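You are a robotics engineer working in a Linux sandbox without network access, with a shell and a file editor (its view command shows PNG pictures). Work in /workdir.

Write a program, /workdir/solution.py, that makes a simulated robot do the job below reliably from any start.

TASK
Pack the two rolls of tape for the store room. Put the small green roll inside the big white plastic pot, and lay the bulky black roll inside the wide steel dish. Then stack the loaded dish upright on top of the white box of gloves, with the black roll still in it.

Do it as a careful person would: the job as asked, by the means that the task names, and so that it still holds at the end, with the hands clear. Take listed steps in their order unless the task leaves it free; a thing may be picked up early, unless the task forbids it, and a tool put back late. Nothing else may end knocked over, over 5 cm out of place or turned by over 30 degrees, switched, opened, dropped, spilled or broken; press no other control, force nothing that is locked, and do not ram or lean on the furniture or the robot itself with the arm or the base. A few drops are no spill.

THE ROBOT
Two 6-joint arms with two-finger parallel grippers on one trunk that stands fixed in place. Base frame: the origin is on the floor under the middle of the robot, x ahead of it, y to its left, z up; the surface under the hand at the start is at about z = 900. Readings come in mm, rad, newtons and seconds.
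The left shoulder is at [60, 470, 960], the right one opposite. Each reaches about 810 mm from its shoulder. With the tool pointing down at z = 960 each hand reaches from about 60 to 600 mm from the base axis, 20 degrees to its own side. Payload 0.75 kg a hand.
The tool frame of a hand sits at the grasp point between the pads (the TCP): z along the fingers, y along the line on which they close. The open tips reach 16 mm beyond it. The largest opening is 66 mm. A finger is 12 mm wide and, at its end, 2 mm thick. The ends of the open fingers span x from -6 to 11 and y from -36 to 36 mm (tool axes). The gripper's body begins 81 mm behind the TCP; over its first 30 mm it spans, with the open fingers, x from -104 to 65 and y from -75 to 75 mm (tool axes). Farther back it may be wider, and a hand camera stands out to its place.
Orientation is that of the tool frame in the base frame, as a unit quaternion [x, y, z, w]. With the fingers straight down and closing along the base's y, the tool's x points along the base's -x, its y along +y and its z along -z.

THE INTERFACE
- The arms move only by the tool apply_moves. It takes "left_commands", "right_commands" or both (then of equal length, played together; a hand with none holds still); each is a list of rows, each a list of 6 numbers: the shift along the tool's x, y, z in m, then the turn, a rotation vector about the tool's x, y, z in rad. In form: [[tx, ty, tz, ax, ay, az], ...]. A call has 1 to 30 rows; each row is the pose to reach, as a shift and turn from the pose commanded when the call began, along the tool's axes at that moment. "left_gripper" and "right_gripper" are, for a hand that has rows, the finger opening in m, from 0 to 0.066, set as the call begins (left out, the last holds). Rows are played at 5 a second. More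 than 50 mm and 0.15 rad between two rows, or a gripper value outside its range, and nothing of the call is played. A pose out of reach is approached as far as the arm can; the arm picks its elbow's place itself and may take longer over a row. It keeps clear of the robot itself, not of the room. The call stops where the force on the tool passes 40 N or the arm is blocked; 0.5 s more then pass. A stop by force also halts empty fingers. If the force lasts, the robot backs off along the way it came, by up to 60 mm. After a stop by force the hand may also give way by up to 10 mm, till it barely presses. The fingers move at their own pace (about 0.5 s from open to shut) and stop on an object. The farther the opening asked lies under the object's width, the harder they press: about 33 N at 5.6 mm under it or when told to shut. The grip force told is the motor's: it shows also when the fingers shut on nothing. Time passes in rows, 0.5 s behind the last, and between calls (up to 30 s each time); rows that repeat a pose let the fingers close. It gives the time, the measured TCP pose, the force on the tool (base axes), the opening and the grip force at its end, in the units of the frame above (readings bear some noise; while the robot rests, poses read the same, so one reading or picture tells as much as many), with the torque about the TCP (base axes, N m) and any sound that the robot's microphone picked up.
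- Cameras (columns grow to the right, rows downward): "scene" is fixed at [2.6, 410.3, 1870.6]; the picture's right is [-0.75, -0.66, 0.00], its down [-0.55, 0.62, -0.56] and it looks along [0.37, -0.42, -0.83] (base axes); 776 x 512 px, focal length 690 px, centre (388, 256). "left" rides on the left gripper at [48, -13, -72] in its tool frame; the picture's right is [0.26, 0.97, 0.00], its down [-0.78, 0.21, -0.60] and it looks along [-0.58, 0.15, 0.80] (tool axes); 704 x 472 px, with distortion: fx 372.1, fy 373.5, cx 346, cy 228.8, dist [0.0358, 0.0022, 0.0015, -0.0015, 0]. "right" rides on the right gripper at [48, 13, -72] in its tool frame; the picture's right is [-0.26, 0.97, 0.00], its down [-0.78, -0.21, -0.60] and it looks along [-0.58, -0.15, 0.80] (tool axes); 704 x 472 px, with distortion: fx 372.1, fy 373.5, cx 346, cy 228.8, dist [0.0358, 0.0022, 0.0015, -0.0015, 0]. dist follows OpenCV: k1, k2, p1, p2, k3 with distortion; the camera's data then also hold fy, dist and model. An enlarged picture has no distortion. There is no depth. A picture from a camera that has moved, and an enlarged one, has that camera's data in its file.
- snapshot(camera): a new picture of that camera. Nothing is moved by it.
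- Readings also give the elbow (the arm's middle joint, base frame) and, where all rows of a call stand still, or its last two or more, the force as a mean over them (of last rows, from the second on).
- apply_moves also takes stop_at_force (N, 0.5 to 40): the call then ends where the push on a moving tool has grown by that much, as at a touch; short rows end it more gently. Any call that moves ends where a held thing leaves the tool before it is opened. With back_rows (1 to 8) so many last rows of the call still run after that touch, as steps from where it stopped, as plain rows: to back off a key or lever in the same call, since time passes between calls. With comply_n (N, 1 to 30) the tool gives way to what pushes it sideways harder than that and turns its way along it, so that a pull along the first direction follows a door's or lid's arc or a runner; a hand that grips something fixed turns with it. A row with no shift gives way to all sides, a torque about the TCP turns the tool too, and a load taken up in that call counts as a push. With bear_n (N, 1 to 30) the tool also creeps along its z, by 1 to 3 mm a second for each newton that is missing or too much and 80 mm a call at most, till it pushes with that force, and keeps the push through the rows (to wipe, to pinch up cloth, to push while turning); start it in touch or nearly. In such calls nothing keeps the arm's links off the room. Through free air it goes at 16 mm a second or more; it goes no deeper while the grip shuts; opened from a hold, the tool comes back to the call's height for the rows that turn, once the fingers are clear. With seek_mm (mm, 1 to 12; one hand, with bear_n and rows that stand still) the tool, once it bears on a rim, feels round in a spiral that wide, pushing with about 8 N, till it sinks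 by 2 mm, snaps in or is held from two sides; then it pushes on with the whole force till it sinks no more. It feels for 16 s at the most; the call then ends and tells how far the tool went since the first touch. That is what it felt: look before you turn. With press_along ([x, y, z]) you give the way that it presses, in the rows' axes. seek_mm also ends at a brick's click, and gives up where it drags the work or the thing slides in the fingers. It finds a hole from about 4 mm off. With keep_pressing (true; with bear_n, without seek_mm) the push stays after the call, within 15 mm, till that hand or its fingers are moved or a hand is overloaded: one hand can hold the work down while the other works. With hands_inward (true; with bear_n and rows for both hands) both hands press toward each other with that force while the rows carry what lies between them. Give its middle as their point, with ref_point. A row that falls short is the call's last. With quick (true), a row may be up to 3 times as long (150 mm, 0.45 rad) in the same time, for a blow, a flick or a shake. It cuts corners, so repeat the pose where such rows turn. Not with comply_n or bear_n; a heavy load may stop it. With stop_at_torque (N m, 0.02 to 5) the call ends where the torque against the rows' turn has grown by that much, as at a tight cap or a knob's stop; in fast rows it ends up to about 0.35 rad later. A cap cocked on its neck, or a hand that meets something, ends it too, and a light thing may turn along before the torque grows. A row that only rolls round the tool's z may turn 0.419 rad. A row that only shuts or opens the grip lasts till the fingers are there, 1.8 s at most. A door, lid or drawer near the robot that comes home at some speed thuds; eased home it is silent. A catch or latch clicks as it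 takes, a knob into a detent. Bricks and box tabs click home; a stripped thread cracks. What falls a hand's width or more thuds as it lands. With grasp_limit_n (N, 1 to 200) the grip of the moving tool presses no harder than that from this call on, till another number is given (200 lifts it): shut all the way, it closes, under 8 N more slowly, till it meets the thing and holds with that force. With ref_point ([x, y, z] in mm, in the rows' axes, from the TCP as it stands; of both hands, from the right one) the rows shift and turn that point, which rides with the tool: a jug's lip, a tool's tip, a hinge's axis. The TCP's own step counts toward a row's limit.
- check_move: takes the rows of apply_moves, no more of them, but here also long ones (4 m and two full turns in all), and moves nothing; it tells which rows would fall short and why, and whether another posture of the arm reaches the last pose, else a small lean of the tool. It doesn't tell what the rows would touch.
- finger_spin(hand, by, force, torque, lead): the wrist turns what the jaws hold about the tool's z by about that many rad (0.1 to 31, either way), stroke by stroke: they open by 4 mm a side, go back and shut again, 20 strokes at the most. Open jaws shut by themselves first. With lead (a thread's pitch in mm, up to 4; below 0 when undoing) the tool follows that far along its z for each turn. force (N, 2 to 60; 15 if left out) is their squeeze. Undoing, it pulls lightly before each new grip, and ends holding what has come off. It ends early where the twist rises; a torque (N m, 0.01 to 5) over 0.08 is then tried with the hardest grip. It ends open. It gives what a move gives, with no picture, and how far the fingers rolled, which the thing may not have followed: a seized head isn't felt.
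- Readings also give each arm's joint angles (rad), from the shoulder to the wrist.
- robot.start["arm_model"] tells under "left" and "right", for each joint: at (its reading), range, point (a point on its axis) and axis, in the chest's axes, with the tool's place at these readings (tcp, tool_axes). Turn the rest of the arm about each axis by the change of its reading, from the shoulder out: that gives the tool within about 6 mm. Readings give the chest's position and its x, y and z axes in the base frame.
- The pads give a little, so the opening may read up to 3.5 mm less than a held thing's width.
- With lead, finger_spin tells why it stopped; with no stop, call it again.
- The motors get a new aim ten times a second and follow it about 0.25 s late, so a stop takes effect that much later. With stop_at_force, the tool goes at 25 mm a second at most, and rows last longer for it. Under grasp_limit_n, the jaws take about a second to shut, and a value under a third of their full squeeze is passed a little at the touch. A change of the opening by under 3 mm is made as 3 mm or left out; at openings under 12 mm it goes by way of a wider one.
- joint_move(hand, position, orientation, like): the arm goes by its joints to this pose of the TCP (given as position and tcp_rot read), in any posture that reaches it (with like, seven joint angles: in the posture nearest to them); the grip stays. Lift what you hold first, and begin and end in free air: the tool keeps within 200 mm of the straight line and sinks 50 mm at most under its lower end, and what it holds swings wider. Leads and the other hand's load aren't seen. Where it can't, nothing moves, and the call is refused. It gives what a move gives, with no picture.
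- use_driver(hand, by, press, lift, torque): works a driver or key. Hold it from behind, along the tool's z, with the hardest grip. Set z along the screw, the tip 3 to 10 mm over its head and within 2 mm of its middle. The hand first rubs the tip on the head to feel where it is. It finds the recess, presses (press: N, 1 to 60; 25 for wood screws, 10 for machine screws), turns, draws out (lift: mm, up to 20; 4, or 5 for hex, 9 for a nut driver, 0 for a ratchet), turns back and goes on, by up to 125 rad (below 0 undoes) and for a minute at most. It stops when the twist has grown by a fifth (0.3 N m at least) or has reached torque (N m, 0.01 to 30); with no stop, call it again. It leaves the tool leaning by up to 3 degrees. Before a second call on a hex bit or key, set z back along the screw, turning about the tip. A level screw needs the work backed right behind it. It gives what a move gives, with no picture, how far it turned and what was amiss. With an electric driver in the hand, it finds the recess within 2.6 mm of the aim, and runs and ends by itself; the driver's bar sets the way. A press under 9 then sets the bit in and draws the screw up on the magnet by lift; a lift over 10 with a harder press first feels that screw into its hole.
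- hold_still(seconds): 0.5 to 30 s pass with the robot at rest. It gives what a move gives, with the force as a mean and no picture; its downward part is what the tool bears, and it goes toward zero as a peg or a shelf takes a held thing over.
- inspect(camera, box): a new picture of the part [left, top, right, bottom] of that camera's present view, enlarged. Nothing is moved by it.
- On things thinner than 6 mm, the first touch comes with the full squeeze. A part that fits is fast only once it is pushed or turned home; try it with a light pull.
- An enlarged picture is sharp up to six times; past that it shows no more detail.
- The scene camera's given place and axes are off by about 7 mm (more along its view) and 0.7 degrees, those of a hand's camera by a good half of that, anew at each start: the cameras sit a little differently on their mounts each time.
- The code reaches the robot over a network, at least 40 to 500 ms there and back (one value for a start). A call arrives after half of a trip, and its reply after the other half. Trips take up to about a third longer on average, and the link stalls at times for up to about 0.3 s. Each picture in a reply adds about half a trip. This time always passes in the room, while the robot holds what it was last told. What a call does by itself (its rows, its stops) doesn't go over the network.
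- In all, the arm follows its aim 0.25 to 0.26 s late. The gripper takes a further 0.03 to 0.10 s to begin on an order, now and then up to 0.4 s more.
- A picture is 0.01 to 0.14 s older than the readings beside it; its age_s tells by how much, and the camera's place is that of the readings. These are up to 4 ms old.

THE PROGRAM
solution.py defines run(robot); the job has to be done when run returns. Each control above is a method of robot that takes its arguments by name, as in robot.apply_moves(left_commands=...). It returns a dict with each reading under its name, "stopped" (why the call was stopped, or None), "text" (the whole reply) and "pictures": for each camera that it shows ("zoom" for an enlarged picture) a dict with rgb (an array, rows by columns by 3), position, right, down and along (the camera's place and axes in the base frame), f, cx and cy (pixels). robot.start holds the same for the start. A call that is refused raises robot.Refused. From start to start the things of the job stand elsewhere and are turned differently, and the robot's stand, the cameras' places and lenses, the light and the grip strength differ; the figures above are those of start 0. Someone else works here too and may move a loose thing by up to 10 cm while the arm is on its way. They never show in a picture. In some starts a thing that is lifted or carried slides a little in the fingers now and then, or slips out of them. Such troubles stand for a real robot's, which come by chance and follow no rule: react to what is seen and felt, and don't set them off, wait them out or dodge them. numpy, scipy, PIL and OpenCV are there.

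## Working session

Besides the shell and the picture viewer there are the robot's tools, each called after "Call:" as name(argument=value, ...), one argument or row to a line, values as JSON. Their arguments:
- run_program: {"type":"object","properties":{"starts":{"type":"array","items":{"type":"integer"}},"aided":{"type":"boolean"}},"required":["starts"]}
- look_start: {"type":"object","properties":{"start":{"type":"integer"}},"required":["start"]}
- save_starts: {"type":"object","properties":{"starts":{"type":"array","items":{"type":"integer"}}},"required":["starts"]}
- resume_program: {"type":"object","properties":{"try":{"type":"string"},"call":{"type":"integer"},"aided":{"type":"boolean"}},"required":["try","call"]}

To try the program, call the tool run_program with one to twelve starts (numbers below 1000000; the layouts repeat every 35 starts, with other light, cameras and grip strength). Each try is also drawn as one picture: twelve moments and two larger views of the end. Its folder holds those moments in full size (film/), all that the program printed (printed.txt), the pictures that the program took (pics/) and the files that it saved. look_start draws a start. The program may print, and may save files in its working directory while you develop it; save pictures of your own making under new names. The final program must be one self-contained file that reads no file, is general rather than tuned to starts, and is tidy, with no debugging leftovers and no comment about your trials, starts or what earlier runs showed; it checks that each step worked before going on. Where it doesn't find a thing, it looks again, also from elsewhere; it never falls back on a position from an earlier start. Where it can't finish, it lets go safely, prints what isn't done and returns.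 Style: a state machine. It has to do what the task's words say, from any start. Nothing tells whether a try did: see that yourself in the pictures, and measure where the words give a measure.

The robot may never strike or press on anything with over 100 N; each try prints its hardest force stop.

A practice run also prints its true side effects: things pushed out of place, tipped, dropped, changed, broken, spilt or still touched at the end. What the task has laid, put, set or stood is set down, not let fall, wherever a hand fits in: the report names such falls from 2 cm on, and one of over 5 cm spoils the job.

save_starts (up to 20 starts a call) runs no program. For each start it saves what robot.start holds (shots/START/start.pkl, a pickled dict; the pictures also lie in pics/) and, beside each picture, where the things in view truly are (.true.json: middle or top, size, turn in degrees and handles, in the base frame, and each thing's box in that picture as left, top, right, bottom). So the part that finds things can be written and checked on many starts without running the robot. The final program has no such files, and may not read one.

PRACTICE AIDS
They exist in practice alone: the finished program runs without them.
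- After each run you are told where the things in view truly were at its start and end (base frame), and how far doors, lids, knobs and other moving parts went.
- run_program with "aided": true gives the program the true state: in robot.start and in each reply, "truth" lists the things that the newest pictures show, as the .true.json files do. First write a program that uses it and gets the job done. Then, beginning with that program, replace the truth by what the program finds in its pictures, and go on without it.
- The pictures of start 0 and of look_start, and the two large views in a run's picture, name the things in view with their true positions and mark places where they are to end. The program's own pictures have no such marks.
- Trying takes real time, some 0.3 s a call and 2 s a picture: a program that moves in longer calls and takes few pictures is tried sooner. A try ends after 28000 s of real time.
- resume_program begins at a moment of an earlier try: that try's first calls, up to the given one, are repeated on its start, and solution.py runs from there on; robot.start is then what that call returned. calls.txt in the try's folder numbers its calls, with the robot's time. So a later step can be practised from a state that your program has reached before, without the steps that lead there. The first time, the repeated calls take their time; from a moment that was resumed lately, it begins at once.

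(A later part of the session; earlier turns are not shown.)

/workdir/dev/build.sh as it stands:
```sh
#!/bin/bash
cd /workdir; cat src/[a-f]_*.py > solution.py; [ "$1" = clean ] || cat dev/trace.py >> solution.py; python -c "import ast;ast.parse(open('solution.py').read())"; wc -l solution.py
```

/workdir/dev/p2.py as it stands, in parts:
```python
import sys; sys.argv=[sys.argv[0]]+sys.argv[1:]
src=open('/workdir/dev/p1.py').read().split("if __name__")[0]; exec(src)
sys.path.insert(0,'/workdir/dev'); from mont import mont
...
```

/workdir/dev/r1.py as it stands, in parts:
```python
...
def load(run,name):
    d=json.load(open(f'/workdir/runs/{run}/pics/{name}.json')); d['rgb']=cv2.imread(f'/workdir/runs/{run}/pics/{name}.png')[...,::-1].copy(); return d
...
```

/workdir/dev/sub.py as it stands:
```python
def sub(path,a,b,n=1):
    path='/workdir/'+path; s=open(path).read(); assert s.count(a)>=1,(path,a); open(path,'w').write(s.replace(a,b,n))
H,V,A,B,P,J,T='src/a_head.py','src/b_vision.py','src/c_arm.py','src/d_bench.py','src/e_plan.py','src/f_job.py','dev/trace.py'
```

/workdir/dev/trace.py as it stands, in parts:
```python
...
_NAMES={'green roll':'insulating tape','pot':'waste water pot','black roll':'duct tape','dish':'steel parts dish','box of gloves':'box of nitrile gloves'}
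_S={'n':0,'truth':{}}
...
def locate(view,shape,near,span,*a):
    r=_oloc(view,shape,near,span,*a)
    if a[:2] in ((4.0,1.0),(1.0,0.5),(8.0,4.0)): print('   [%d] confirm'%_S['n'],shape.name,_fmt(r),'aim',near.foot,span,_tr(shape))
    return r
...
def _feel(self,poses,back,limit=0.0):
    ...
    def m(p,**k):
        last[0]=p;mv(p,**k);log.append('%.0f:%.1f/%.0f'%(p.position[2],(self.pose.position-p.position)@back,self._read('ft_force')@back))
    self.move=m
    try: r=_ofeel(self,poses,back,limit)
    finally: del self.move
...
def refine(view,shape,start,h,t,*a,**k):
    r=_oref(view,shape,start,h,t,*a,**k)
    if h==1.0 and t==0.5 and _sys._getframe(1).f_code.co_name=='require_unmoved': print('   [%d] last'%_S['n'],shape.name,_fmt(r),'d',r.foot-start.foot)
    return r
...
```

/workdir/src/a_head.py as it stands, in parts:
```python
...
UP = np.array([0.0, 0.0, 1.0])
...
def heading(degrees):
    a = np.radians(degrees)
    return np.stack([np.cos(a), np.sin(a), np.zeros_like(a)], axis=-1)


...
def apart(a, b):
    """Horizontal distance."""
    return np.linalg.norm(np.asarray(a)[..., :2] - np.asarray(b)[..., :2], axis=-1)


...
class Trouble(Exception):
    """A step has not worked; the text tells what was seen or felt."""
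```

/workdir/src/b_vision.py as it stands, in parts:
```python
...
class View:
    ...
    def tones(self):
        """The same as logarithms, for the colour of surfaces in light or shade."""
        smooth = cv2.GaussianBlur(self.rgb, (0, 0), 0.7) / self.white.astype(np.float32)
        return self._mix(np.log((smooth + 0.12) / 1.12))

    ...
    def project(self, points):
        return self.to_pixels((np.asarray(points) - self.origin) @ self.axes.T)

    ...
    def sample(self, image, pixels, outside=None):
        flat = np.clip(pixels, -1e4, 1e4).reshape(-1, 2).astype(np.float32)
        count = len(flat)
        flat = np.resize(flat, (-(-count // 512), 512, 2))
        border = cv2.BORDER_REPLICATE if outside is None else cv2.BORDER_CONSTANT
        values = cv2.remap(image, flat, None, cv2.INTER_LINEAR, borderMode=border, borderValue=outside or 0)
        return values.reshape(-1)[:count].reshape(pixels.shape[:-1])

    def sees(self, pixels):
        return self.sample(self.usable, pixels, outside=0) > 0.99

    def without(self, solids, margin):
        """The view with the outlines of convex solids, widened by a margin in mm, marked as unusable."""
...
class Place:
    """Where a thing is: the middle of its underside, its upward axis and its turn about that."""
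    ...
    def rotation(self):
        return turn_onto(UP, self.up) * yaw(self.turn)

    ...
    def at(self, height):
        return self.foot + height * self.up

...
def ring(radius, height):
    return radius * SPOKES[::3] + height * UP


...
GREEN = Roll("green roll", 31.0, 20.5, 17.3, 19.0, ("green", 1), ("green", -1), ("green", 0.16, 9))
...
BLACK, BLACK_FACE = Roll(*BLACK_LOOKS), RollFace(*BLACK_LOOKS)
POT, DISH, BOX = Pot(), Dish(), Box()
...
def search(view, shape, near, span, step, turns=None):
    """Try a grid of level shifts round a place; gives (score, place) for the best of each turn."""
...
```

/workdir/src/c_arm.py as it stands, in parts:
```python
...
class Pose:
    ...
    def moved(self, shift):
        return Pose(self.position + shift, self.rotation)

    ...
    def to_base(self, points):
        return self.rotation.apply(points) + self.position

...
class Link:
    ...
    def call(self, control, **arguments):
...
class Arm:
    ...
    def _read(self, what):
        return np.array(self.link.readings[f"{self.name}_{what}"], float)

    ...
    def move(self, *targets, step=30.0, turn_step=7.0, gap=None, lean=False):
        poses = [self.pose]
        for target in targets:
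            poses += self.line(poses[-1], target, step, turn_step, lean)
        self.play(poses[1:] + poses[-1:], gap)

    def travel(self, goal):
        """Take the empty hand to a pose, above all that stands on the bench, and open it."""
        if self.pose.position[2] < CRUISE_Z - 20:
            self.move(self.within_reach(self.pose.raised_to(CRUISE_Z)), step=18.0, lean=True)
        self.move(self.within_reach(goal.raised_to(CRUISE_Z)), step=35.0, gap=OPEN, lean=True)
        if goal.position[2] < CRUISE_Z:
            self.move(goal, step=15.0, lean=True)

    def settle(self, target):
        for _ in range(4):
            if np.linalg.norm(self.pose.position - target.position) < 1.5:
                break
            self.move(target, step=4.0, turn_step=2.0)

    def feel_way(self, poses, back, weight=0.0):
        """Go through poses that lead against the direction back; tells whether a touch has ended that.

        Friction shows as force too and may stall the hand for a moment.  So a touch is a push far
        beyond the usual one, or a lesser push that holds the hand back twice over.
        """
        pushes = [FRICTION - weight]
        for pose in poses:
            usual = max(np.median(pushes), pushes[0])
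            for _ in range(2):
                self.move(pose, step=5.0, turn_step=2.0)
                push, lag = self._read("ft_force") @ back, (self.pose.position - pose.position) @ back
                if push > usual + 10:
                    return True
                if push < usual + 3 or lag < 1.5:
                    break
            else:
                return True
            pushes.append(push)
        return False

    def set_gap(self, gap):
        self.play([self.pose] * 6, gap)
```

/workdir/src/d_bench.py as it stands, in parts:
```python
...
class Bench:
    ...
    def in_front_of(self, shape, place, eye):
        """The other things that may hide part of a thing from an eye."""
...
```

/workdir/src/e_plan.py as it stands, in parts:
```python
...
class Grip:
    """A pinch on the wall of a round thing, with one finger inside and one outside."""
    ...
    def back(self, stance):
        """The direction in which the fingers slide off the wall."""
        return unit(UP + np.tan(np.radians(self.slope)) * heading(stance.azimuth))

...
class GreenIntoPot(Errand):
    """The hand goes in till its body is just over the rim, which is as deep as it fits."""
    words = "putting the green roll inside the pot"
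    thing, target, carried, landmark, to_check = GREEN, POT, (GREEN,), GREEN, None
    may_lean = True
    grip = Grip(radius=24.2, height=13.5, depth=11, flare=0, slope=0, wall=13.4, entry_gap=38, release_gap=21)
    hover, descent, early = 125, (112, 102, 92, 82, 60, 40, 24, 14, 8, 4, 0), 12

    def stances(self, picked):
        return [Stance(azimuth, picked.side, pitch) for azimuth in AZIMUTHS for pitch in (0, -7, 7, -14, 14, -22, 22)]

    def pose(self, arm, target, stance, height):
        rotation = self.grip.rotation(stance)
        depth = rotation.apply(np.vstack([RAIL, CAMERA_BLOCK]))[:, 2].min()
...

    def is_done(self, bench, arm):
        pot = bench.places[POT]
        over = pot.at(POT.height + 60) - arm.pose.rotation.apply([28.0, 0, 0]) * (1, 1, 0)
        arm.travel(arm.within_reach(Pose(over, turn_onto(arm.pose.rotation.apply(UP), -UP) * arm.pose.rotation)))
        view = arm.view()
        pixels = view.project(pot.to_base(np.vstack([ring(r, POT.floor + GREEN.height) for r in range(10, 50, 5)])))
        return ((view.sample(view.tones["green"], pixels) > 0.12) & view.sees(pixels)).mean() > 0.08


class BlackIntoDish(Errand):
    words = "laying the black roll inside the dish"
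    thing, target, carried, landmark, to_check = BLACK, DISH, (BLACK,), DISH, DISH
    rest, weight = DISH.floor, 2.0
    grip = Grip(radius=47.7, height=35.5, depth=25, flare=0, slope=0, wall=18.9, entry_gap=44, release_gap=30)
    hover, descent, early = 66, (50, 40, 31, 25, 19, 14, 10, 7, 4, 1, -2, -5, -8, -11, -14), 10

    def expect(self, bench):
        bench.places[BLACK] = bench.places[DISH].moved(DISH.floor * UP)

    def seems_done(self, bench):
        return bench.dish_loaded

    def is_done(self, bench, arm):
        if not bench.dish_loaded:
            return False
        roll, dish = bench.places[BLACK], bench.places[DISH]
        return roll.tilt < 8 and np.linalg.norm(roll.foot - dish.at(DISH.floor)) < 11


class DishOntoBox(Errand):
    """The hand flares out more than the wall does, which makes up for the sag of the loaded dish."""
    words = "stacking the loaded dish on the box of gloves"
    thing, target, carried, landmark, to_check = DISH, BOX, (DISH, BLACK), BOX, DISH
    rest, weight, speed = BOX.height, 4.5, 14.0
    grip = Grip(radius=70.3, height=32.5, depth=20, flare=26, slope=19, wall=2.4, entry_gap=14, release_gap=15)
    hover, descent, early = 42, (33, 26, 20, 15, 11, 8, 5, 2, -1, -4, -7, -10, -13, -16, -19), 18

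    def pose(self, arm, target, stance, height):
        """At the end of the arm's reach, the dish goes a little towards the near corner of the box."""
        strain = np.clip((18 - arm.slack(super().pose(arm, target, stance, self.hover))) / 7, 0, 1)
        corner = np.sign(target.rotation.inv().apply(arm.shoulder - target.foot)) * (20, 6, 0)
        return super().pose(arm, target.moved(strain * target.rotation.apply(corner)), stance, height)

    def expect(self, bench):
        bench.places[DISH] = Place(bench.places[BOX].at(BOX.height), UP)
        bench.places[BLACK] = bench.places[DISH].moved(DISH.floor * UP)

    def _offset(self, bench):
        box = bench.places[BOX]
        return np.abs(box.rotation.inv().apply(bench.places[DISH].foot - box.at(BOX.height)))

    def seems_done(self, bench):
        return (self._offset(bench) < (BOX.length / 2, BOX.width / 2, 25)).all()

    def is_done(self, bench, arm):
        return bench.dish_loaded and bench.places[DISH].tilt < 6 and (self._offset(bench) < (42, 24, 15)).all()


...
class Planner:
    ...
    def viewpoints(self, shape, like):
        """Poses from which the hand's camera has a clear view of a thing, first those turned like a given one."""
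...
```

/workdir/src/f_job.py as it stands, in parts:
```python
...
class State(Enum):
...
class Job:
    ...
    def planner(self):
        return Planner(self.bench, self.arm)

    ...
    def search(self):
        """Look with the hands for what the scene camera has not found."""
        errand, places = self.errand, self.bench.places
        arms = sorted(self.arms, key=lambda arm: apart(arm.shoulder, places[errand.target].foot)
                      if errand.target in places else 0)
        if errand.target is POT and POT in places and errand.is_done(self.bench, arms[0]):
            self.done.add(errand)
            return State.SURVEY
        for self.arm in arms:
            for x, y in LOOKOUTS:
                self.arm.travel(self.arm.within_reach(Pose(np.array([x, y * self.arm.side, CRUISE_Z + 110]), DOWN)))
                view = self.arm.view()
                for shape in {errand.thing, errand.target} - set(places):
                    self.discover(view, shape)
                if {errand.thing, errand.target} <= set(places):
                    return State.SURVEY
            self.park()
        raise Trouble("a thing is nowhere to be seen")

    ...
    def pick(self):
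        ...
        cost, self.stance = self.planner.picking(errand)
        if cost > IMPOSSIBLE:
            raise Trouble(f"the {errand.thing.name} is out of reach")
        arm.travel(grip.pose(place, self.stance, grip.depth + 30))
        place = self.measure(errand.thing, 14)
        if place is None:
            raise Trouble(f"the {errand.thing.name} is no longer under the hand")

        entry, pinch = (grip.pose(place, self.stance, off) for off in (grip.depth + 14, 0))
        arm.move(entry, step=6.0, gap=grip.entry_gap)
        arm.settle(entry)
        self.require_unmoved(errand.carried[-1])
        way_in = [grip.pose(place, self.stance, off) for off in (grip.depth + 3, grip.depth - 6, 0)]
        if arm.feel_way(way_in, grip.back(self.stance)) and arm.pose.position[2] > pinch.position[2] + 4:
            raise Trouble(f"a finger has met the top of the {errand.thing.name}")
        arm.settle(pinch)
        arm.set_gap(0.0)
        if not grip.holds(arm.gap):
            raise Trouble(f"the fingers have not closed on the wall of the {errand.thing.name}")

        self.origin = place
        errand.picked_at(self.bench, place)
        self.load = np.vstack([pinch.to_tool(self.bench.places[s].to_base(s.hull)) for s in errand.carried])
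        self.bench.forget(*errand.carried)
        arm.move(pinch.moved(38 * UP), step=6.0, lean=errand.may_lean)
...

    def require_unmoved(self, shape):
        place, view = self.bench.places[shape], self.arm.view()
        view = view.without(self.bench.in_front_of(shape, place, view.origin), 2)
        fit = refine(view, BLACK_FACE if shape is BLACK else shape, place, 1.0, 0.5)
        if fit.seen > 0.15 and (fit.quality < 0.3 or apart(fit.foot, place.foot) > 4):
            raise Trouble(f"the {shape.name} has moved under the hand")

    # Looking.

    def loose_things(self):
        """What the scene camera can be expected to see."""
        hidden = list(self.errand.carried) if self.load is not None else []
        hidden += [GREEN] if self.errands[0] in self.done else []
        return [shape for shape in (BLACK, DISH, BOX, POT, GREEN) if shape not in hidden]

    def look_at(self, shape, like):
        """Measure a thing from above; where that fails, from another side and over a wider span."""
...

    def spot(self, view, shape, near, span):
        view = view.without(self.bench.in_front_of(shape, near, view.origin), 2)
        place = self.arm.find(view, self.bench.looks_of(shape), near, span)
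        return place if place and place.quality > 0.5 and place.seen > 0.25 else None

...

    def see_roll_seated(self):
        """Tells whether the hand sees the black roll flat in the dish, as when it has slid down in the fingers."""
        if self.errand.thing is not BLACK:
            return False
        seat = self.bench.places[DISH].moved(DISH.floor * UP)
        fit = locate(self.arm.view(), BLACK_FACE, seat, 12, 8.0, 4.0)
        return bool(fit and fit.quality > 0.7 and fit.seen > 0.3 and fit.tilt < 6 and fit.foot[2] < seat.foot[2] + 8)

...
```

View /workdir/view/a.png

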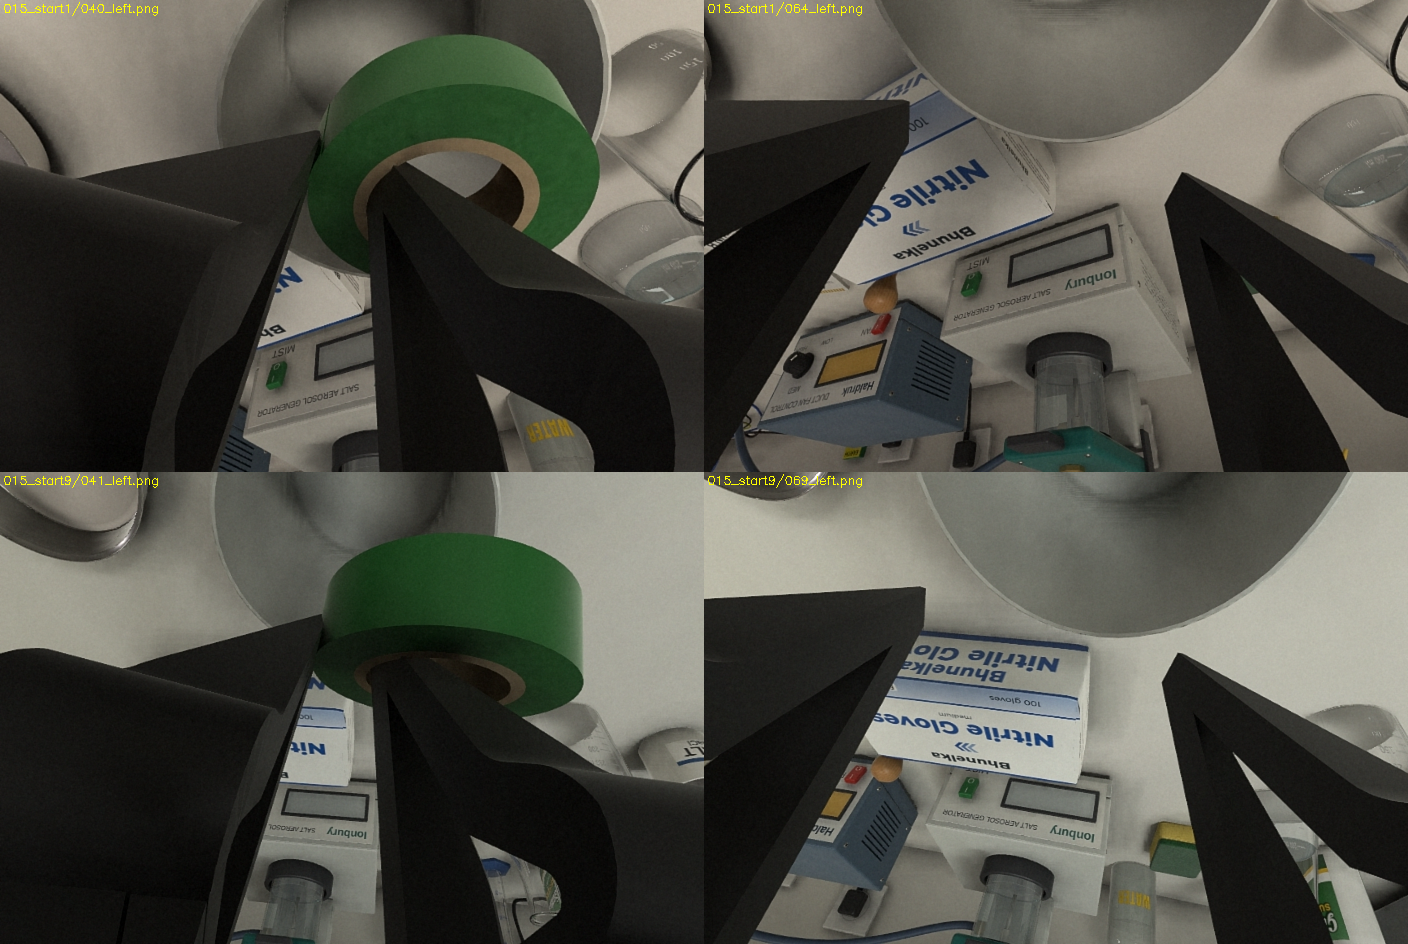

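```bash
cd /workdir; cat > /tmp/e.py <<'E'
import sys; sys.path.insert(0,'/workdir/dev')
from sub import *
s=open('/workdir/'+P).read()
a=s.index('''    def is_done(self, bench, arm):
        pot = bench'''); b=s.index('class BlackIntoDish')
s=s[:a].rstrip()+'\n\n\n'+s[b:]
s=s.replace('def is_done(self, bench, arm)','def is_done(self, bench)')
s=s.replace('landmark, to_check = GREEN, POT, (GREEN,), GREEN, None','landmark = GREEN, POT, (GREEN,), GREEN').replace('landmark, to_check = BLACK, DISH, (BLACK,), DISH, DISH','landmark = BLACK, DISH, (BLACK,), DISH').replace('landmark, to_check = DISH, BOX, (DISH, BLACK), BOX, DISH','landmark = DISH, BOX, (DISH, BLACK), BOX')
open('/workdir/'+P,'w').write(s)
sub(J,'''        for _ in range(2):
            if errand.to_check:
                self.look_at(errand.to_check, self.arm.pose.rotation)
            if errand.is_done(self.bench, self.arm):
                self.done.add(errand)
                return State.FINISH if len(self.done) == len(self.errands) else State.SURVEY
''','''        if self.see_green_in_pot() if errand.target is POT else self.see_dish_in_order() or self.see_dish_in_order():
            self.done.add(errand)
            return State.FINISH if len(self.done) == len(self.errands) else State.SURVEY
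''')
sub(J,'''        if errand.target is POT and POT in places and errand.is_done(self.bench, arms[0]):
''','''        self.arm = arms[0]
        if errand.target is POT and POT in places and self.see_green_in_pot():
''')
sub(J,'''    def see_roll_seated(self):''','''    def see_green_in_pot(self):
        pot = self.bench.places[POT]
        floor = pot.to_base(np.vstack([ring(radius, POT.floor + GREEN.height) for radius in range(10, 50, 5)]))
        for pose in self.planner.viewpoints(POT, self.arm.pose.rotation)[:3]:
            self.arm.travel(pose)
            view = self.arm.view()
            pixels = view.project(floor)
            if ((view.sample(view.tones["green"], pixels) > 0.12) & view.sees(pixels)).mean() > 0.06:
                return True
        return False

    def see_dish_in_order(self):
        self.look_at(DISH, self.arm.pose.rotation)
        return self.errand.is_done(self.bench)

    def see_roll_seated(self):''')
E
python /tmp/e.py; dev/build.sh; for s in 32 10; do cut -c1-210 runs/015_start$s/trace.txt | grep -v "scene\|^\[" | tail -n 32; done; grep -A3 "SET_DOWN dish" runs/015_start{1,9}/trace.txt | cut -c1-250
```

```text
1795 solution.py
   feel True 1008:0.9/1 998:3.2/2 989:4.0/3 983:8.9/2 977:6.3/7 972:4.5/8 972:2.9/8 xy [ 3.4 -1.9]
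   hold gap 17.1 [ 431.3 -143.1  975.3]  TRUE [422.0, -104.0] z912.0 t3  TRUE [426.0, -106.0] z898.0 t3
   [120] confirm black roll [424.2 -96.3 919.9] tilt3.7 q1.00 s0.48 aim [419.5 -94.1 920.2] 12  TRUE [422.0, -104.0] z912.0 t3
   gap 30.0 grip 0 [ 431.2 -144.1  975.2]
   [125] hand black roll [424.6 -93.6 918.9] tilt1.6 q0.99 s1.00 near [419.5 -94.1 920.2]  TRUE [424.0, -103.0] z914.0 t0
   [125] confirm dish [427.2 -95.5 905.1] tilt1.6 q0.93 s0.53 aim [424.6 -93.2 904.9] 8  TRUE [426.0, -106.0] z900.0 t0
   [130] hand box of gloves [636.9 -24.5 903.2] tilt1.4 q0.78 s0.90 near [633.8 -12.4 900. ]  TRUE [640.0, -30.0] z900.0 t0
   shift [-10.3 -13.1   0. ]
   [133] hand black roll [ 421.4 -102.   916.4] tilt0.5 q1.00 s1.00 near [ 417.7 -100.1  914. ]  TRUE [424.0, -103.0] z914.0 t0
   [133] confirm dish [ 424.1 -104.6  903. ] tilt0.6 q0.92 s0.53 aim [ 421.4 -102.1  902.4] 8  TRUE [426.0, -106.0] z900.0 t0
   [136] hand black roll [ 416.8 -108.7  909.4] tilt3.2 q0.95 s0.41 near [ 422.4 -100.7  916.7]  TRUE [424.0, -103.0] z914.0 t0
   [136] confirm dish [ 419.5 -109.2  895.5] tilt3.2 q0.27 s0.07 aim [ 419.1 -111.9  895.4] 4  TRUE [426.0, -106.0] z900.0 t0
   [141] last black roll [ 419.4 -107.   912.8] tilt0.1 q1.00 s0.60 d [-0.3 -2.4 -0.3]
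   feel False 959:5.2/6 951:-1.0/4 938:-1.0/6 xy [-1.4 -0.6]
   gap 3.0 grip 34 [ 352.6 -128.   935.8]
   hold gap 3.0 [ 349.9 -128.2  954.4]  TRUE [423.0, -110.0] z915.0 t1  TRUE [640.0, -30.0] z900.0 t0
   glance [-12.5 -21.7   0. ]
   hold gap 3.0 [ 546.5  -52.4 1057.5]  TRUE [622.0, -74.0] z1013.0 t5  TRUE [640.0, -30.0] z900.0 t0
   [156] confirm box of gloves [635.1 -24.3 905.2] tilt0.5 q0.42 s0.24 aim [634.3 -28.4 899.9] 28  TRUE [640.0, -30.0] z900.0 t0
   [158] elbow 59 F 33
   hold gap 3.0 [ 556.9  -30.  1045.7]  TRUE [632.0, -51.0] z1002.0 t3  TRUE [640.0, -30.0] z900.0 t0
   feel True 1037:2.7/3 1030:4.6/3 1024:-0.4/4 1019:0.9/3 1015:-0.1/3 1012:-2.1/4 1009:0.1/-2 1006:2.8/6 1003:4.1/8 1003:3.6/1 1000:6.6/9 1000:6.0/14 xy [-0.2  1.3]
   hold gap 2.3 [ 556.6  -29.9 1006.4]  TRUE [633.0, -52.0] z956.0 t9  TRUE [640.0, -30.0] z900.0 t0
   gap 15.4 grip 0 [ 557.2  -30.1 1007.6]
   [177] hand black roll [625.6 -45.4 988.1] tilt2.6 q0.92 s1.00 near [634.3 -28.4 979.9]  TRUE [624.0, -53.0] z980.0 t0
   [177] confirm dish [625.9 -40.7 974.6] tilt2.7 q0.53 s0.15 aim [625.8 -44.8 974.1] 8  TRUE [623.0, -49.0] z966.0 t0
   [177] hand dish [624.6 -41.9 975.1] tilt2.2 q0.60 s0.17 near [625.8 -44.8 974.1]  TRUE [623.0, -49.0] z966.0 t0
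   [179] hand black roll [627.  -46.3 987.9] tilt2.8 q0.88 s1.00 near [634.3 -28.4 979.9]  TRUE [624.0, -53.0] z980.0 t0
   [179] confirm dish [626.5 -42.2 974.5] tilt2.8 q0.88 s0.29 aim [627.3 -45.7 973.9] 8  TRUE [623.0, -49.0] z966.0 t0
All done.
  left: min elbow 66 maxF 25 F*sin p90 13.4 max 13.7
  right: min elbow 59 maxF 33 F*sin p90 14.1 max 16.3
   hold gap 17.2 [ 368.6 -289.6  963.6]  TRUE [395.0, -326.0] z924.0 t2  TRUE [333.0, -105.0] z900.0 t0
   glance [ 65.  -37.5   0. ]
   hold gap 17.2 [ 356.1 -153.  1028.8]  TRUE [399.0, -147.0] z988.0 t2  TRUE [333.0, -105.0] z900.0 t0
   [105] confirm dish [ 336.  -102.8  899.9] tilt0.4 q0.85 s0.27 aim [ 336.2 -104.7  899.7] 28  TRUE [333.0, -105.0] z900.0 t0
   hold gap 17.2 [ 291.6 -109.2 1018.5]  TRUE [334.0, -104.0] z977.0 t2  TRUE [333.0, -105.0] z900.0 t0
   feel True 1003:7.0/2 993:3.4/3 984:7.7/5 978:0.7/4 972:-0.2/4 967:0.2/4 963:-0.4/3 960:0.3/5 957:0.2/6 954:0.7/6 951:2.9/8 951:1.0/12 948:4.0/18 xy [0.2 1.1]
   hold gap 17.2 [ 289.4 -112.7  951.7]  TRUE [333.0, -109.0] z914.0 t0  TRUE [333.0, -105.0] z900.0 t0
   gap 30.0 grip 0 [ 289.5 -115.1  946.5]
   [130] hand black roll [ 335.2 -105.4  914.4] tilt1.1 q1.00 s1.00 near [ 336.2 -104.7  913.7]  TRUE [331.0, -109.0] z914.0 t0
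   [130] confirm dish [ 335.  -100.4  900.1] tilt1.1 q0.88 s0.51 aim [ 335.4 -105.1  900.4] 8  TRUE [331.0, -105.0] z900.0 t0
   [134] hand box of gloves [532.4  27.2 903. ] tilt1.1 q0.89 s0.85 near [536.1  17.5 900. ]  TRUE [532.0, 17.0] z900.0 t0
   shift [-23.3  13.8   0. ]
   [137] hand black roll [ 333.7 -103.5  915.6] tilt0.3 q1.00 s1.00 near [325.4 -99.6 913.3]  TRUE [331.0, -109.0] z914.0 t0
   [137] confirm dish [333.6 -99.3 901.7] tilt0.5 q0.98 s0.58 aim [ 333.7 -103.4  901.6] 8  TRUE [331.0, -105.0] z900.0 t0
   [140] hand black roll [326.7 -93.8 921.3] tilt0.7 q0.94 s0.33 near [ 333.7 -104.5  915.7]  TRUE [331.0, -109.0] z914.0 t0
   [140] confirm dish [326.9 -90.  907.3] tilt0.7 q0.43 s0.11 aim [326.4 -89.5 907.3] 4  TRUE [331.0, -105.0] z900.0 t0
   [145] last black roll [327.  -92.9 921.3] tilt0.8 q0.80 s0.53 d [0.3 1.  0. ]
   feel False 967:8.8/6 959:1.3/5 946:0.7/6 xy [0.5 0.5]
   gap 4.0 grip 33 [ 275.6 -142.4  943.3]
   hold gap 4.0 [ 274.1 -146.2  961.7]  TRUE [330.0, -111.0] z914.0 t3  TRUE [532.0, 17.0] z900.0 t0
   glance [-21.7 -12.5  30. ]
   hold gap 3.2 [ 483.6  -68.7 1083.4]  TRUE [509.0, -3.0] z1031.0 t8  TRUE [532.0, 17.0] z900.0 t0
   [157] confirm box of gloves [529.5  21.  900.7] tilt0.1 q0.49 s0.15 aim [529.   25.7 900. ] 28  TRUE [532.0, 17.0] z900.0 t0
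   hold gap 3.2 [ 506.4  -57.  1051.9]  TRUE [533.0, 8.0] z1001.0 t6  TRUE [532.0, 17.0] z900.0 t0
   feel True 1038:5.0/2 1031:-5.8/2 1025:-2.1/-2 1020:1.2/1 1016:-0.0/2 1013:1.6/-4 1010:3.3/3 1007:5.2/6 1007:3.9/9 xy [1.4 0.1]
   hold gap 2.5 [ 507.8  -59.3 1010.6]  TRUE [538.0, 4.0] z955.0 t10  TRUE [533.0, 18.0] z900.0 t0
   gap 15.5 grip 1 [ 506.9  -58.6 1009.7]
   [178] hand black roll [535.5   7.2 982.3] tilt0.6 q0.90 s1.00 near [529.   25.7 980. ]  TRUE [537.0, 1.0] z980.0 t0
   [178] confirm dish [534.7   7.8 968.7] tilt0.6 q0.98 s0.36 aim [535.6   7.1 968.3] 8  TRUE [536.0, 2.0] z966.0 t0
All done.
  left: min elbow 61 maxF 26 F*sin p90 12.6 max 13.6
  right: min elbow 61 maxF 28 F*sin p90 13.5 max 14.7
runs/015_start1/trace.txt:[361] t1087 SET_DOWN dish left Stance(azimuth=150, side=1, pitch=0)
runs/015_start1/trace.txt-   feel True 1035:-0.1/3 1028:-0.4/3 1022:-1.5/2 1017:-0.2/3 1013:-3.1/2 1010:-0.4/-5 1007:2.3/0 1004:-0.3/6 1001:2.7/0 998:5.1/3 995:4.3/13 xy [ 0.6 -0.8]
runs/015_start1/trace.txt-   hold gap 3.7 [476.6 103.6 999.1]  TRUE [540.0, 68.0] z958.0 t8  TRUE [542.0, 68.0] z900.0 t0
runs/015_start1/trace.txt-   gap 15.4 grip 2 [476.4 102.7 998.9]
--
runs/015_start9/trace.txt:[376] t1122 SET_DOWN dish left Stance(azimuth=105, side=1, pitch=-36)
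runs/015_start9/trace.txt-   feel True 1035:-5.6/1 1028:-1.8/-3 1022:1.3/0 1017:-3.8/-3 1013:0.4/-7 1010:3.2/-14 1007:9.2/-3 1004:8.4/-3 1001:6.5/3 998:4.8/-4 995:6.2/8 995:5.0/6 xy [1.9 0. ]
runs/015_start9/trace.txt-   hold gap 3.4 [ 568.3  102.9 1000.3]  TRUE [585.0, 35.0] z963.0 t3  TRUE [590.0, 19.0] z900.0 t0
runs/015_start9/trace.txt-   gap 14.6 grip 0 [ 568.2  102.8 1000.6]
```

```bash
cd /workdir; python - <<'E'
import json,glob
T=json.load(open(glob.glob('/workdir/shots/32/pics/*scene.true.json')[0]))['things']
for t in T:
    if 'dish' in t['name'] and 'weigh' not in t['name'] or 'duct' in t['name']: print(t)
E
cut -c1-210 runs/015_start32/trace.txt | grep -A14 "PICK black" | tail -n 16; ls runs/015_start{32,10}/pics/*_right.png | xargs -n1 basename | tr '\n' ' '
```

```text
{'name': 'duct tape', 'centre': [415.0, -318.0, 924.0], 'size': [115.0, 115.0, 48.0], 'yaw': -78.0, 'tilt': 0, 'foot_top_z': [900.0, 948.0], 'box': [483, 216, 541, 274]}
{'name': 'parts dish', 'top': [426.0, -112.0, 914.0], 'size': [94.0, 94.0], 'yaw': -100.0}
{'name': 'steel parts dish', 'centre': [426.0, -112.0, 921.0], 'size': [150.0, 146.0, 42.0], 'yaw': -100.0, 'tilt': 0, 'foot_top_z': [900.0, 942.0], 'box': [384, 235, 456, 302]}
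[85] t146 PICK black roll right 
   [88] hand black roll [ 407.7 -301.4  897.6] tilt4.2 q0.95 s1.00 near [ 407.4 -299.9  900. ]  TRUE [415.0, -318.0] z900.0 t0
   [91] hand black roll [ 412.8 -317.3  900.2] tilt1.7 q0.93 s0.81 near [ 412.2 -315.8  902.3]  TRUE [415.0, -318.0] z900.0 t0
   [93] last black roll [ 414.8 -314.9  899.4] tilt0.1 q1.00 s0.76 d [ 0.1 -0.1 -0.1]
   feel False 966:-1.1/7 957:1.1/7 938:-0.4/6 xy [0.3 0.1]
   gap 17.9 grip 33 [ 462.3 -318.3  935.8]
   hold gap 17.9 [ 459.6 -319.1  956.8]  TRUE [413.0, -321.0] z921.0 t2  TRUE [426.0, -112.0] z900.0 t0
[99] t173 CARRY black roll right Stance(azimuth=0, side=1, pitch=12)
   glance [0. 0. 0.]
   hold gap 17.1 [ 429.  -141.5 1036. ]  TRUE [422.0, -103.0] z962.0 t8  TRUE [426.0, -112.0] z900.0 t0
[105] t189 AIM black roll right 
   [106] confirm dish [ 427.8 -104.   905.3] tilt0.1 q0.73 s0.17 aim [419.5 -94.1 906.2] 28  TRUE [426.0, -112.0] z900.0 t0
   hold gap 17.1 [ 428.7 -138.7 1017.9]  TRUE [420.0, -99.0] z948.0 t7  TRUE [426.0, -112.0] z900.0 t0
[111] t194 SET_DOWN black roll right Stance(azimuth=285, side=1, pitch=12)
   feel True 1008:0.9/1 998:3.2/2 989:4.0/3 983:8.9/2 977:6.3/7 972:4.5/8 972:2.9/8 xy [ 3.4 -1.9]
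000_right.png 084_right.png 087_right.png 091_right.png 103_right.png 106_right.png 110_right.png 112_right.png 123_right.png 126_right.png 152_right.png 157_right.png 160_right.png 163_right.png 169_right.png 177_right.png 181_right.png 203_right.png 000_right.png 102_right.png 107_right.png 110_right.png 112_right.png 121_right.png 127_right.png 142_right.png 147_right.png 153_right.png 156_right.png 159_right.png 165_right.png 178_right.png 181_right.png 202_right.png 204_right.png 
```

```bash
cd /workdir; cat > /tmp/e.py <<'E'
import sys; sys.path.insert(0,'/workdir/dev')
from sub import *
sub(P,"Grip(radius=24.2, height=13.5, depth=11,","Grip(radius=24.2, height=12.5, depth=13,")
sub(P,"Grip(radius=47.7, height=35.5, depth=25, flare=0, slope=0, wall=18.9, entry_gap=44, release_gap=30)","Grip(radius=47.7, height=32.0, depth=32, flare=0, slope=0, wall=18.9, entry_gap=40, release_gap=28)")
sub(P,"Grip(radius=70.3, height=32.5, depth=20,","Grip(radius=69.5, height=30.2, depth=25,")
sub(P,'''        """At the end of the arm's reach, the dish goes a little towards the near corner of the box."""
''','''        """The dish lands on its far side first, and at the end of the arm's reach it goes a little nearer."""
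''')
sub(P,'''        return super().pose(arm, target.moved(strain * target.rotation.apply(corner)), stance, height)
''','''        pose = super().pose(arm, target.moved(strain * target.rotation.apply(corner)), stance, height)
        dip = np.interp(height, (15, self.hover), (5, 0)) * np.cross(heading(stance.azimuth), UP)
        return Pose(pose.position, Rot.from_rotvec(dip, degrees=True) * pose.rotation)
''')
s=open('/workdir/'+J).read()
a=s.index('        entry, pinch = (grip'); b=s.index('        arm.set_gap(0.0)')
s=s[:a]+'''        entry = grip.pose(place, self.stance, grip.depth + 14)
        arm.move(entry, step=6.0, gap=grip.entry_gap)
        arm.settle(entry)
        place = place.moved(self.last_look(errand.carried[-1]))
        *way_in, pinch = (grip.pose(place, self.stance, off) for off in (grip.depth + 3, grip.depth - 6, 7, 0))
        if not arm.feel_way([*way_in, pinch], grip.back(self.stance)):
            arm.settle(pinch)
        elif arm.pose.position[2] > pinch.position[2] + 8:
            raise Trouble(f"a finger has met the top of the {errand.thing.name}")
'''+s[b:]
a=s.index('    def require_unmoved('); b=s.index('    # Looking.')
s=s[:a]+s[b:]
s=s.replace('''    def spot(self''','''    def last_look(self, shape):
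        """From just over a thing, how far it lies from its noted place."""
        place, view = self.bench.places[shape], self.arm.view()
        view = view.without(self.bench.in_front_of(shape, place, view.origin), 2)
        fit = refine(view, BLACK_FACE if shape is BLACK else shape, place, 5.0, 0.7)
        if fit.seen > 0.15 and (fit.quality < 0.3 or apart(fit.foot, place.foot) > 7):
            raise Trouble(f"the {shape.name} has moved under the hand")
        return (fit.at(shape.height) - place.at(shape.height)) * (fit.quality > 0.85 and fit.seen > 0.3)

    def spot(self''')
s=s.replace('''    def see_roll_seated(self):
        """Tells whether the hand sees the black roll flat in the dish, as when it has slid down in the fingers."""
        if self.errand.thing is not BLACK:
            return False
        seat = self.bench.places[DISH].moved(DISH.floor * UP)
        fit = locate(self.arm.view(), BLACK_FACE, seat, 12, 8.0, 4.0)
        return bool(fit and fit.quality > 0.7 and fit.seen > 0.3 and fit.tilt < 6 and fit.foot[2] < seat.foot[2] + 8)
''','''    def see_roll_seated(self):
        """Tells whether the hand sees the black roll flat and at its final height, though the load has slid."""
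        errand = self.errand
        if BLACK not in errand.carried:
            return False
        height = self.bench.places[errand.target].foot[2] + errand.rest + DISH.floor * (errand.thing is DISH)
        middle = self.arm.pose.to_base(self.load).mean(axis=0)
        fit = locate(self.arm.view(), BLACK_FACE, Place(np.append(middle[:2], height), UP), 16, 8.0, 4.0)
        return bool(fit and fit.quality > 0.7 and fit.seen > 0.3 and fit.tilt < 7 and fit.foot[2] < height + 10)
''')
open('/workdir/'+J,'w').write(s)
sub(T,"h==1.0 and t==0.5 and _sys._getframe(1).f_code.co_name=='require_unmoved'","_sys._getframe(1).f_code.co_name=='last_look'")
sub(T,'''self._read('ft_force')@back))''','''self._read('ft_force')@back))
        if limit>4 and 'truth' in self.link.robot.start:
            self.link.call('snapshot',camera='scene'); t=_S['truth'][_NAMES['dish']]; log[-1]+='(%d,t%d)'%(t['centre'][2]-21,t['tilt'])''')
E
python /tmp/e.py; dev/build.sh; python - <<'E'
import numpy as np
from scipy.spatial.transform import Rotation as Rot
h=np.array([1.,0,0]); print(Rot.from_rotvec(5*np.cross(h,[0,0,1]),degrees=True).apply(-70*h))
E
cat > dev/sum.py <<'E'
# sum.py batch : compact digest of traces
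import sys,glob,re
for f in sorted(glob.glob(f'/workdir/runs/{sys.argv[1]}_start*/trace.txt')):
    print('==',f.split('/')[-2])
    L=open(f).read().splitlines(); pat=sys.argv[2] if len(sys.argv)>2 else 'While|STOP|SOUND|elbow|done'
    for l in L:
        if re.search(pat,l): print(l[:int(sys.argv[3]) if len(sys.argv)>3 else 200])
E
```

```text
1804 solution.py
[-69.73362887   0.          -6.10090199]
```

Call:
run_program(
  starts=[5,8,12,34],
  aided=true,
)

```text
start 5: the program ran to its end; ended at 290 s after 178 calls; force stops 0; side effects: none; picture: runs/016_start5/film.png
truly, at the start (base frame, mm): insulating tape middle [639.0, 170.0, 909.0], turned 48.0 degrees; waste water pot middle [306.0, 145.0, 965.0], turned -136.0 degrees; duct tape middle [349.0, -350.0, 924.0], turned -171.0 degrees; parts dish top [308.0, -55.0, 914.0], turned -13.0 degrees; steel parts dish middle [308.0, -55.0, 921.0], turned -13.0 degrees; box of nitrile gloves middle [540.0, -30.0, 933.0], turned -90.0 degrees; absolute filter middle [545.0, -460.0, 950.0], turned -86.0 degrees; weighing dish middle [530.0, 515.0, 912.0], turned -90.0 degrees; coarse filter middle [565.0, -555.0, 950.0], turned -99.0 degrees; clogged filter middle [570.0, -370.0, 950.0], turned -77.0 degrees; salt pot middle [570.0, 410.0, 930.0], turned -90.0 degrees; beaker middle [550.0, 300.0, 947.0], turned -90.0 degrees; spare jar middle [430.0, 750.0, 939.0], turned -90.0 degrees; memory card middle [530.0, -280.0, 902.0], turned -78.0 degrees; stirring spoon middle [590.0, 660.0, 907.0], turned -83.0 degrees
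truly, at the end (base frame, mm): insulating tape middle [296.0, 163.0, 913.0], turned 46.0 degrees; waste water pot middle [306.0, 146.0, 965.0], turned -136.0 degrees; duct tape middle [534.0, -27.0, 1004.0], turned 162.0 degrees; parts dish top [532.0, -30.0, 980.0], turned 29.0 degrees; steel parts dish middle [532.0, -30.0, 987.0], turned 29.0 degrees; box of nitrile gloves middle [539.0, -31.0, 933.0], turned -90.0 degrees; weighing dish middle [530.0, 515.0, 912.0], turned -90.0 degrees; salt pot middle [570.0, 410.0, 930.0], turned -90.0 degrees; spare jar middle [430.0, 750.0, 939.0], turned -90.0 degrees; beaker middle [550.0, 300.0, 947.0], turned -90.0 degrees; stirring spoon middle [590.0, 660.0, 907.0], turned -83.0 degrees
truly, parts that move: cleaner spray trigger turns from 0 (shut) to 20 (open) degrees: -0 at the start, -0 to -0 on the way, -0 at the end; generator head turns from 0 (shut) to 100 (open) degrees: -0 at the start, -0 to -0 on the way, -0 at the end; generator switch turns from -12 (shut) to 12 (open) degrees: -12 at the start, -12 to -12 on the way, -12 at the end; top drawer slides from 0 (shut) to 475 (open) mm: 0 at the start, 0 to 0 on the way, 0 at the end; fan speed dial turns from -120 (shut) to 120 (open) degrees: -120 at the start, -120 to -120 on the way, -120 at the end; fan switch turns from -12 (shut) to 12 (open) degrees: -12 at the start, -12 to -12 on the way, -12 at the end; second drawer slides from 0 (shut) to 475 (open) mm: 0 at the start, 0 to 0 on the way, 0 at the end
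All done.

start 8: the program ran to its end; ended at 460 s after 293 calls; force stops 0; side effects: none; picture: runs/016_start8/film.png
truly, at the start (base frame, mm): insulating tape middle [613.0, 255.0, 909.0], turned 115.0 degrees; waste water pot middle [391.0, 271.0, 965.0], turned 44.0 degrees; duct tape middle [377.0, -301.0, 924.0], turned -14.0 degrees; parts dish top [416.0, 56.0, 914.0], turned 176.0 degrees; steel parts dish middle [416.0, 56.0, 921.0], turned 176.0 degrees; box of nitrile gloves middle [640.0, 70.0, 933.0], turned -90.0 degrees; absolute filter middle [645.0, -360.0, 950.0], turned -86.0 degrees; beaker middle [650.0, 400.0, 947.0], turned -90.0 degrees; coarse filter middle [665.0, -455.0, 950.0], turned -99.0 degrees; weighing dish middle [630.0, 615.0, 912.0], turned -90.0 degrees; salt pot middle [670.0, 510.0, 930.0], turned -90.0 degrees
truly, at the end (base frame, mm): insulating tape middle [379.0, 283.0, 913.0], turned -178.0 degrees; waste water pot middle [391.0, 269.0, 965.0], turned 44.0 degrees; duct tape middle [645.0, 89.0, 1004.0], turned 122.0 degrees; steel parts dish middle [640.0, 87.0, 987.0], turned 135.0 degrees; box of nitrile gloves middle [639.0, 71.0, 933.0], turned -90.0 degrees; absolute filter middle [645.0, -360.0, 950.0], turned -86.0 degrees; coarse filter middle [665.0, -455.0, 950.0], turned -99.0 degrees
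truly, parts that move: generator switch turns from -12 (shut) to 12 (open) degrees: -12 at the start, -12 to -12 on the way, -12 at the end; generator head turns from 0 (shut) to 100 (open) degrees: -0 at the start, -0 to -0 on the way, -0 at the end; cleaner spray trigger turns from 0 (shut) to 20 (open) degrees: -0 at the start, -0 to -0 on the way, -0 at the end; top drawer slides from 0 (shut) to 475 (open) mm: 0 at the start, 0 to 0 on the way, 0 at the end; fan switch turns from -12 (shut) to 12 (open) degrees: -12 at the start, -12 to -12 on the way, -12 at the end; fan speed dial turns from -120 (shut) to 120 (open) degrees: -120 at the start, -120 to -120 on the way, -120 at the end; second drawer slides from 0 (shut) to 475 (open) mm: 0 at the start, 0 to 0 on the way, 0 at the end
While laying the black roll inside the dish: the black roll is no longer under the hand.
While laying the black roll inside the dish: the fingers have not closed on the wall of the black roll.
While stacking the loaded dish on the box of gloves: the dish is no longer under the hand.
While stacking the loaded dish on the box of gloves: the box of gloves is not seen under the hand.
All done.

start 12: the program ran to its end; ended at 367 s after 250 calls; force stops 0; side effects: none; picture: runs/016_start12/film.png
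truly, at the start (base frame, mm): insulating tape middle [532.0, 198.0, 909.0], turned 94.0 degrees; waste water pot middle [354.0, 190.0, 965.0], turned -149.0 degrees; duct tape middle [402.0, -264.0, 924.0], turned -85.0 degrees; parts dish top [405.0, -67.0, 914.0], turned -166.0 degrees; steel parts dish middle [405.0, -67.0, 921.0], turned -166.0 degrees; box of nitrile gloves middle [590.0, 20.0, 933.0], turned -90.0 degrees; absolute filter middle [595.0, -410.0, 950.0], turned -86.0 degrees; coarse filter middle [615.0, -505.0, 950.0], turned -99.0 degrees; weighing dish middle [580.0, 565.0, 912.0], turned -90.0 degrees; beaker middle [600.0, 350.0, 947.0], turned -90.0 degrees; salt pot middle [620.0, 460.0, 930.0], turned -90.0 degrees; clogged filter middle [620.0, -320.0, 950.0], turned -77.0 degrees; spare jar middle [480.0, 800.0, 939.0], turned -90.0 degrees
truly, at the end (base frame, mm): insulating tape middle [338.0, 188.0, 913.0], turned 4.0 degrees; waste water pot middle [353.0, 191.0, 965.0], turned -149.0 degrees; duct tape middle [588.0, 36.0, 1004.0], turned 168.0 degrees; parts dish top [585.0, 34.0, 980.0], turned -145.0 degrees; steel parts dish middle [585.0, 34.0, 987.0], turned -145.0 degrees; box of nitrile gloves middle [590.0, 20.0, 933.0], turned -90.0 degrees; absolute filter middle [595.0, -410.0, 950.0], turned -86.0 degrees; coarse filter middle [615.0, -505.0, 950.0], turned -99.0 degrees; clogged filter middle [620.0, -320.0, 950.0], turned -77.0 degrees
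truly, parts that move: generator switch turns from -12 (shut) to 12 (open) degrees: -12 at the start, -12 to -12 on the way, -12 at the end; generator head turns from 0 (shut) to 100 (open) degrees: -0 at the start, -0 to -0 on the way, -0 at the end; cleaner spray trigger turns from 0 (shut) to 20 (open) degrees: -0 at the start, -0 to -0 on the way, -0 at the end; top drawer slides from 0 (shut) to 475 (open) mm: 0 at the start, 0 to 0 on the way, 0 at the end; fan switch turns from -12 (shut) to 12 (open) degrees: -12 at the start, -12 to -12 on the way, -12 at the end; fan speed dial turns from -120 (shut) to 120 (open) degrees: -120 at the start, -120 to -120 on the way, -120 at the end; second drawer slides from 0 (shut) to 475 (open) mm: 0 at the start, 0 to 0 on the way, 0 at the end
While laying the black roll inside the dish: the black roll has not come to rest at the height expected.
All done.

start 34: the program ran to its end; ended at 395 s after 246 calls; force stops 0; side effects: none; picture: runs/016_start34/film.png
truly, at the start (base frame, mm): insulating tape middle [439.0, 377.0, 909.0], turned -119.0 degrees; waste water pot middle [390.0, 186.0, 965.0], turned 95.0 degrees; duct tape middle [331.0, -153.0, 924.0], turned 72.0 degrees; parts dish top [390.0, 20.0, 914.0], turned -90.0 degrees; steel parts dish middle [390.0, 20.0, 921.0], turned -90.0 degrees; box of nitrile gloves middle [540.0, 120.0, 933.0], turned -90.0 degrees; beaker middle [550.0, 450.0, 947.0], turned -90.0 degrees; coarse filter middle [565.0, -405.0, 950.0], turned -99.0 degrees; absolute filter middle [545.0, -310.0, 950.0], turned -86.0 degrees; salt pot middle [570.0, 560.0, 930.0], turned -90.0 degrees; weighing dish middle [530.0, 665.0, 912.0], turned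 -90.0 degrees; clogged filter middle [570.0, -220.0, 950.0], turned -77.0 degrees; flask of salt water middle [690.0, 440.0, 972.0], turned -90.0 degrees
truly, at the end (base frame, mm): insulating tape middle [392.0, 171.0, 913.0], turned -134.0 degrees; waste water pot middle [390.0, 186.0, 965.0], turned 95.0 degrees; duct tape middle [540.0, 118.0, 1004.0], turned -14.0 degrees; parts dish top [540.0, 122.0, 980.0], turned -147.0 degrees; steel parts dish middle [540.0, 122.0, 987.0], turned -147.0 degrees; box of nitrile gloves middle [540.0, 120.0, 933.0], turned -90.0 degrees; beaker middle [550.0, 450.0, 947.0], turned -90.0 degrees; salt pot middle [570.0, 560.0, 930.0], turned -90.0 degrees; weighing dish middle [530.0, 665.0, 912.0], turned -90.0 degrees
truly, parts that move: generator switch turns from -12 (shut) to 12 (open) degrees: -12 at the start, -12 to -12 on the way, -12 at the end; cleaner spray trigger turns from 0 (shut) to 20 (open) degrees: -0 at the start, -0 to -0 on the way, -0 at the end; lab balance tare button slides from 0 (shut) to 2 (open) mm: -0 at the start, -0 to -0 on the way, -0 at the end; generator head turns from 0 (shut) to 100 (open) degrees: -0 at the start, -0 to -0 on the way, -0 at the end; top drawer slides from 0 (shut) to 475 (open) mm: 0 at the start, 0 to 0 on the way, 0 at the end; fan switch turns from -12 (shut) to 12 (open) degrees: -12 at the start, -12 to -12 on the way, -12 at the end; fan speed dial turns from -120 (shut) to 120 (open) degrees: -120 at the start, -120 to -120 on the way, -120 at the end; second drawer slides from 0 (shut) to 475 (open) mm: 0 at the start, 0 to 0 on the way, 0 at the end
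While putting the green roll inside the pot: the green roll has not come to rest at the height expected.
All done.
```

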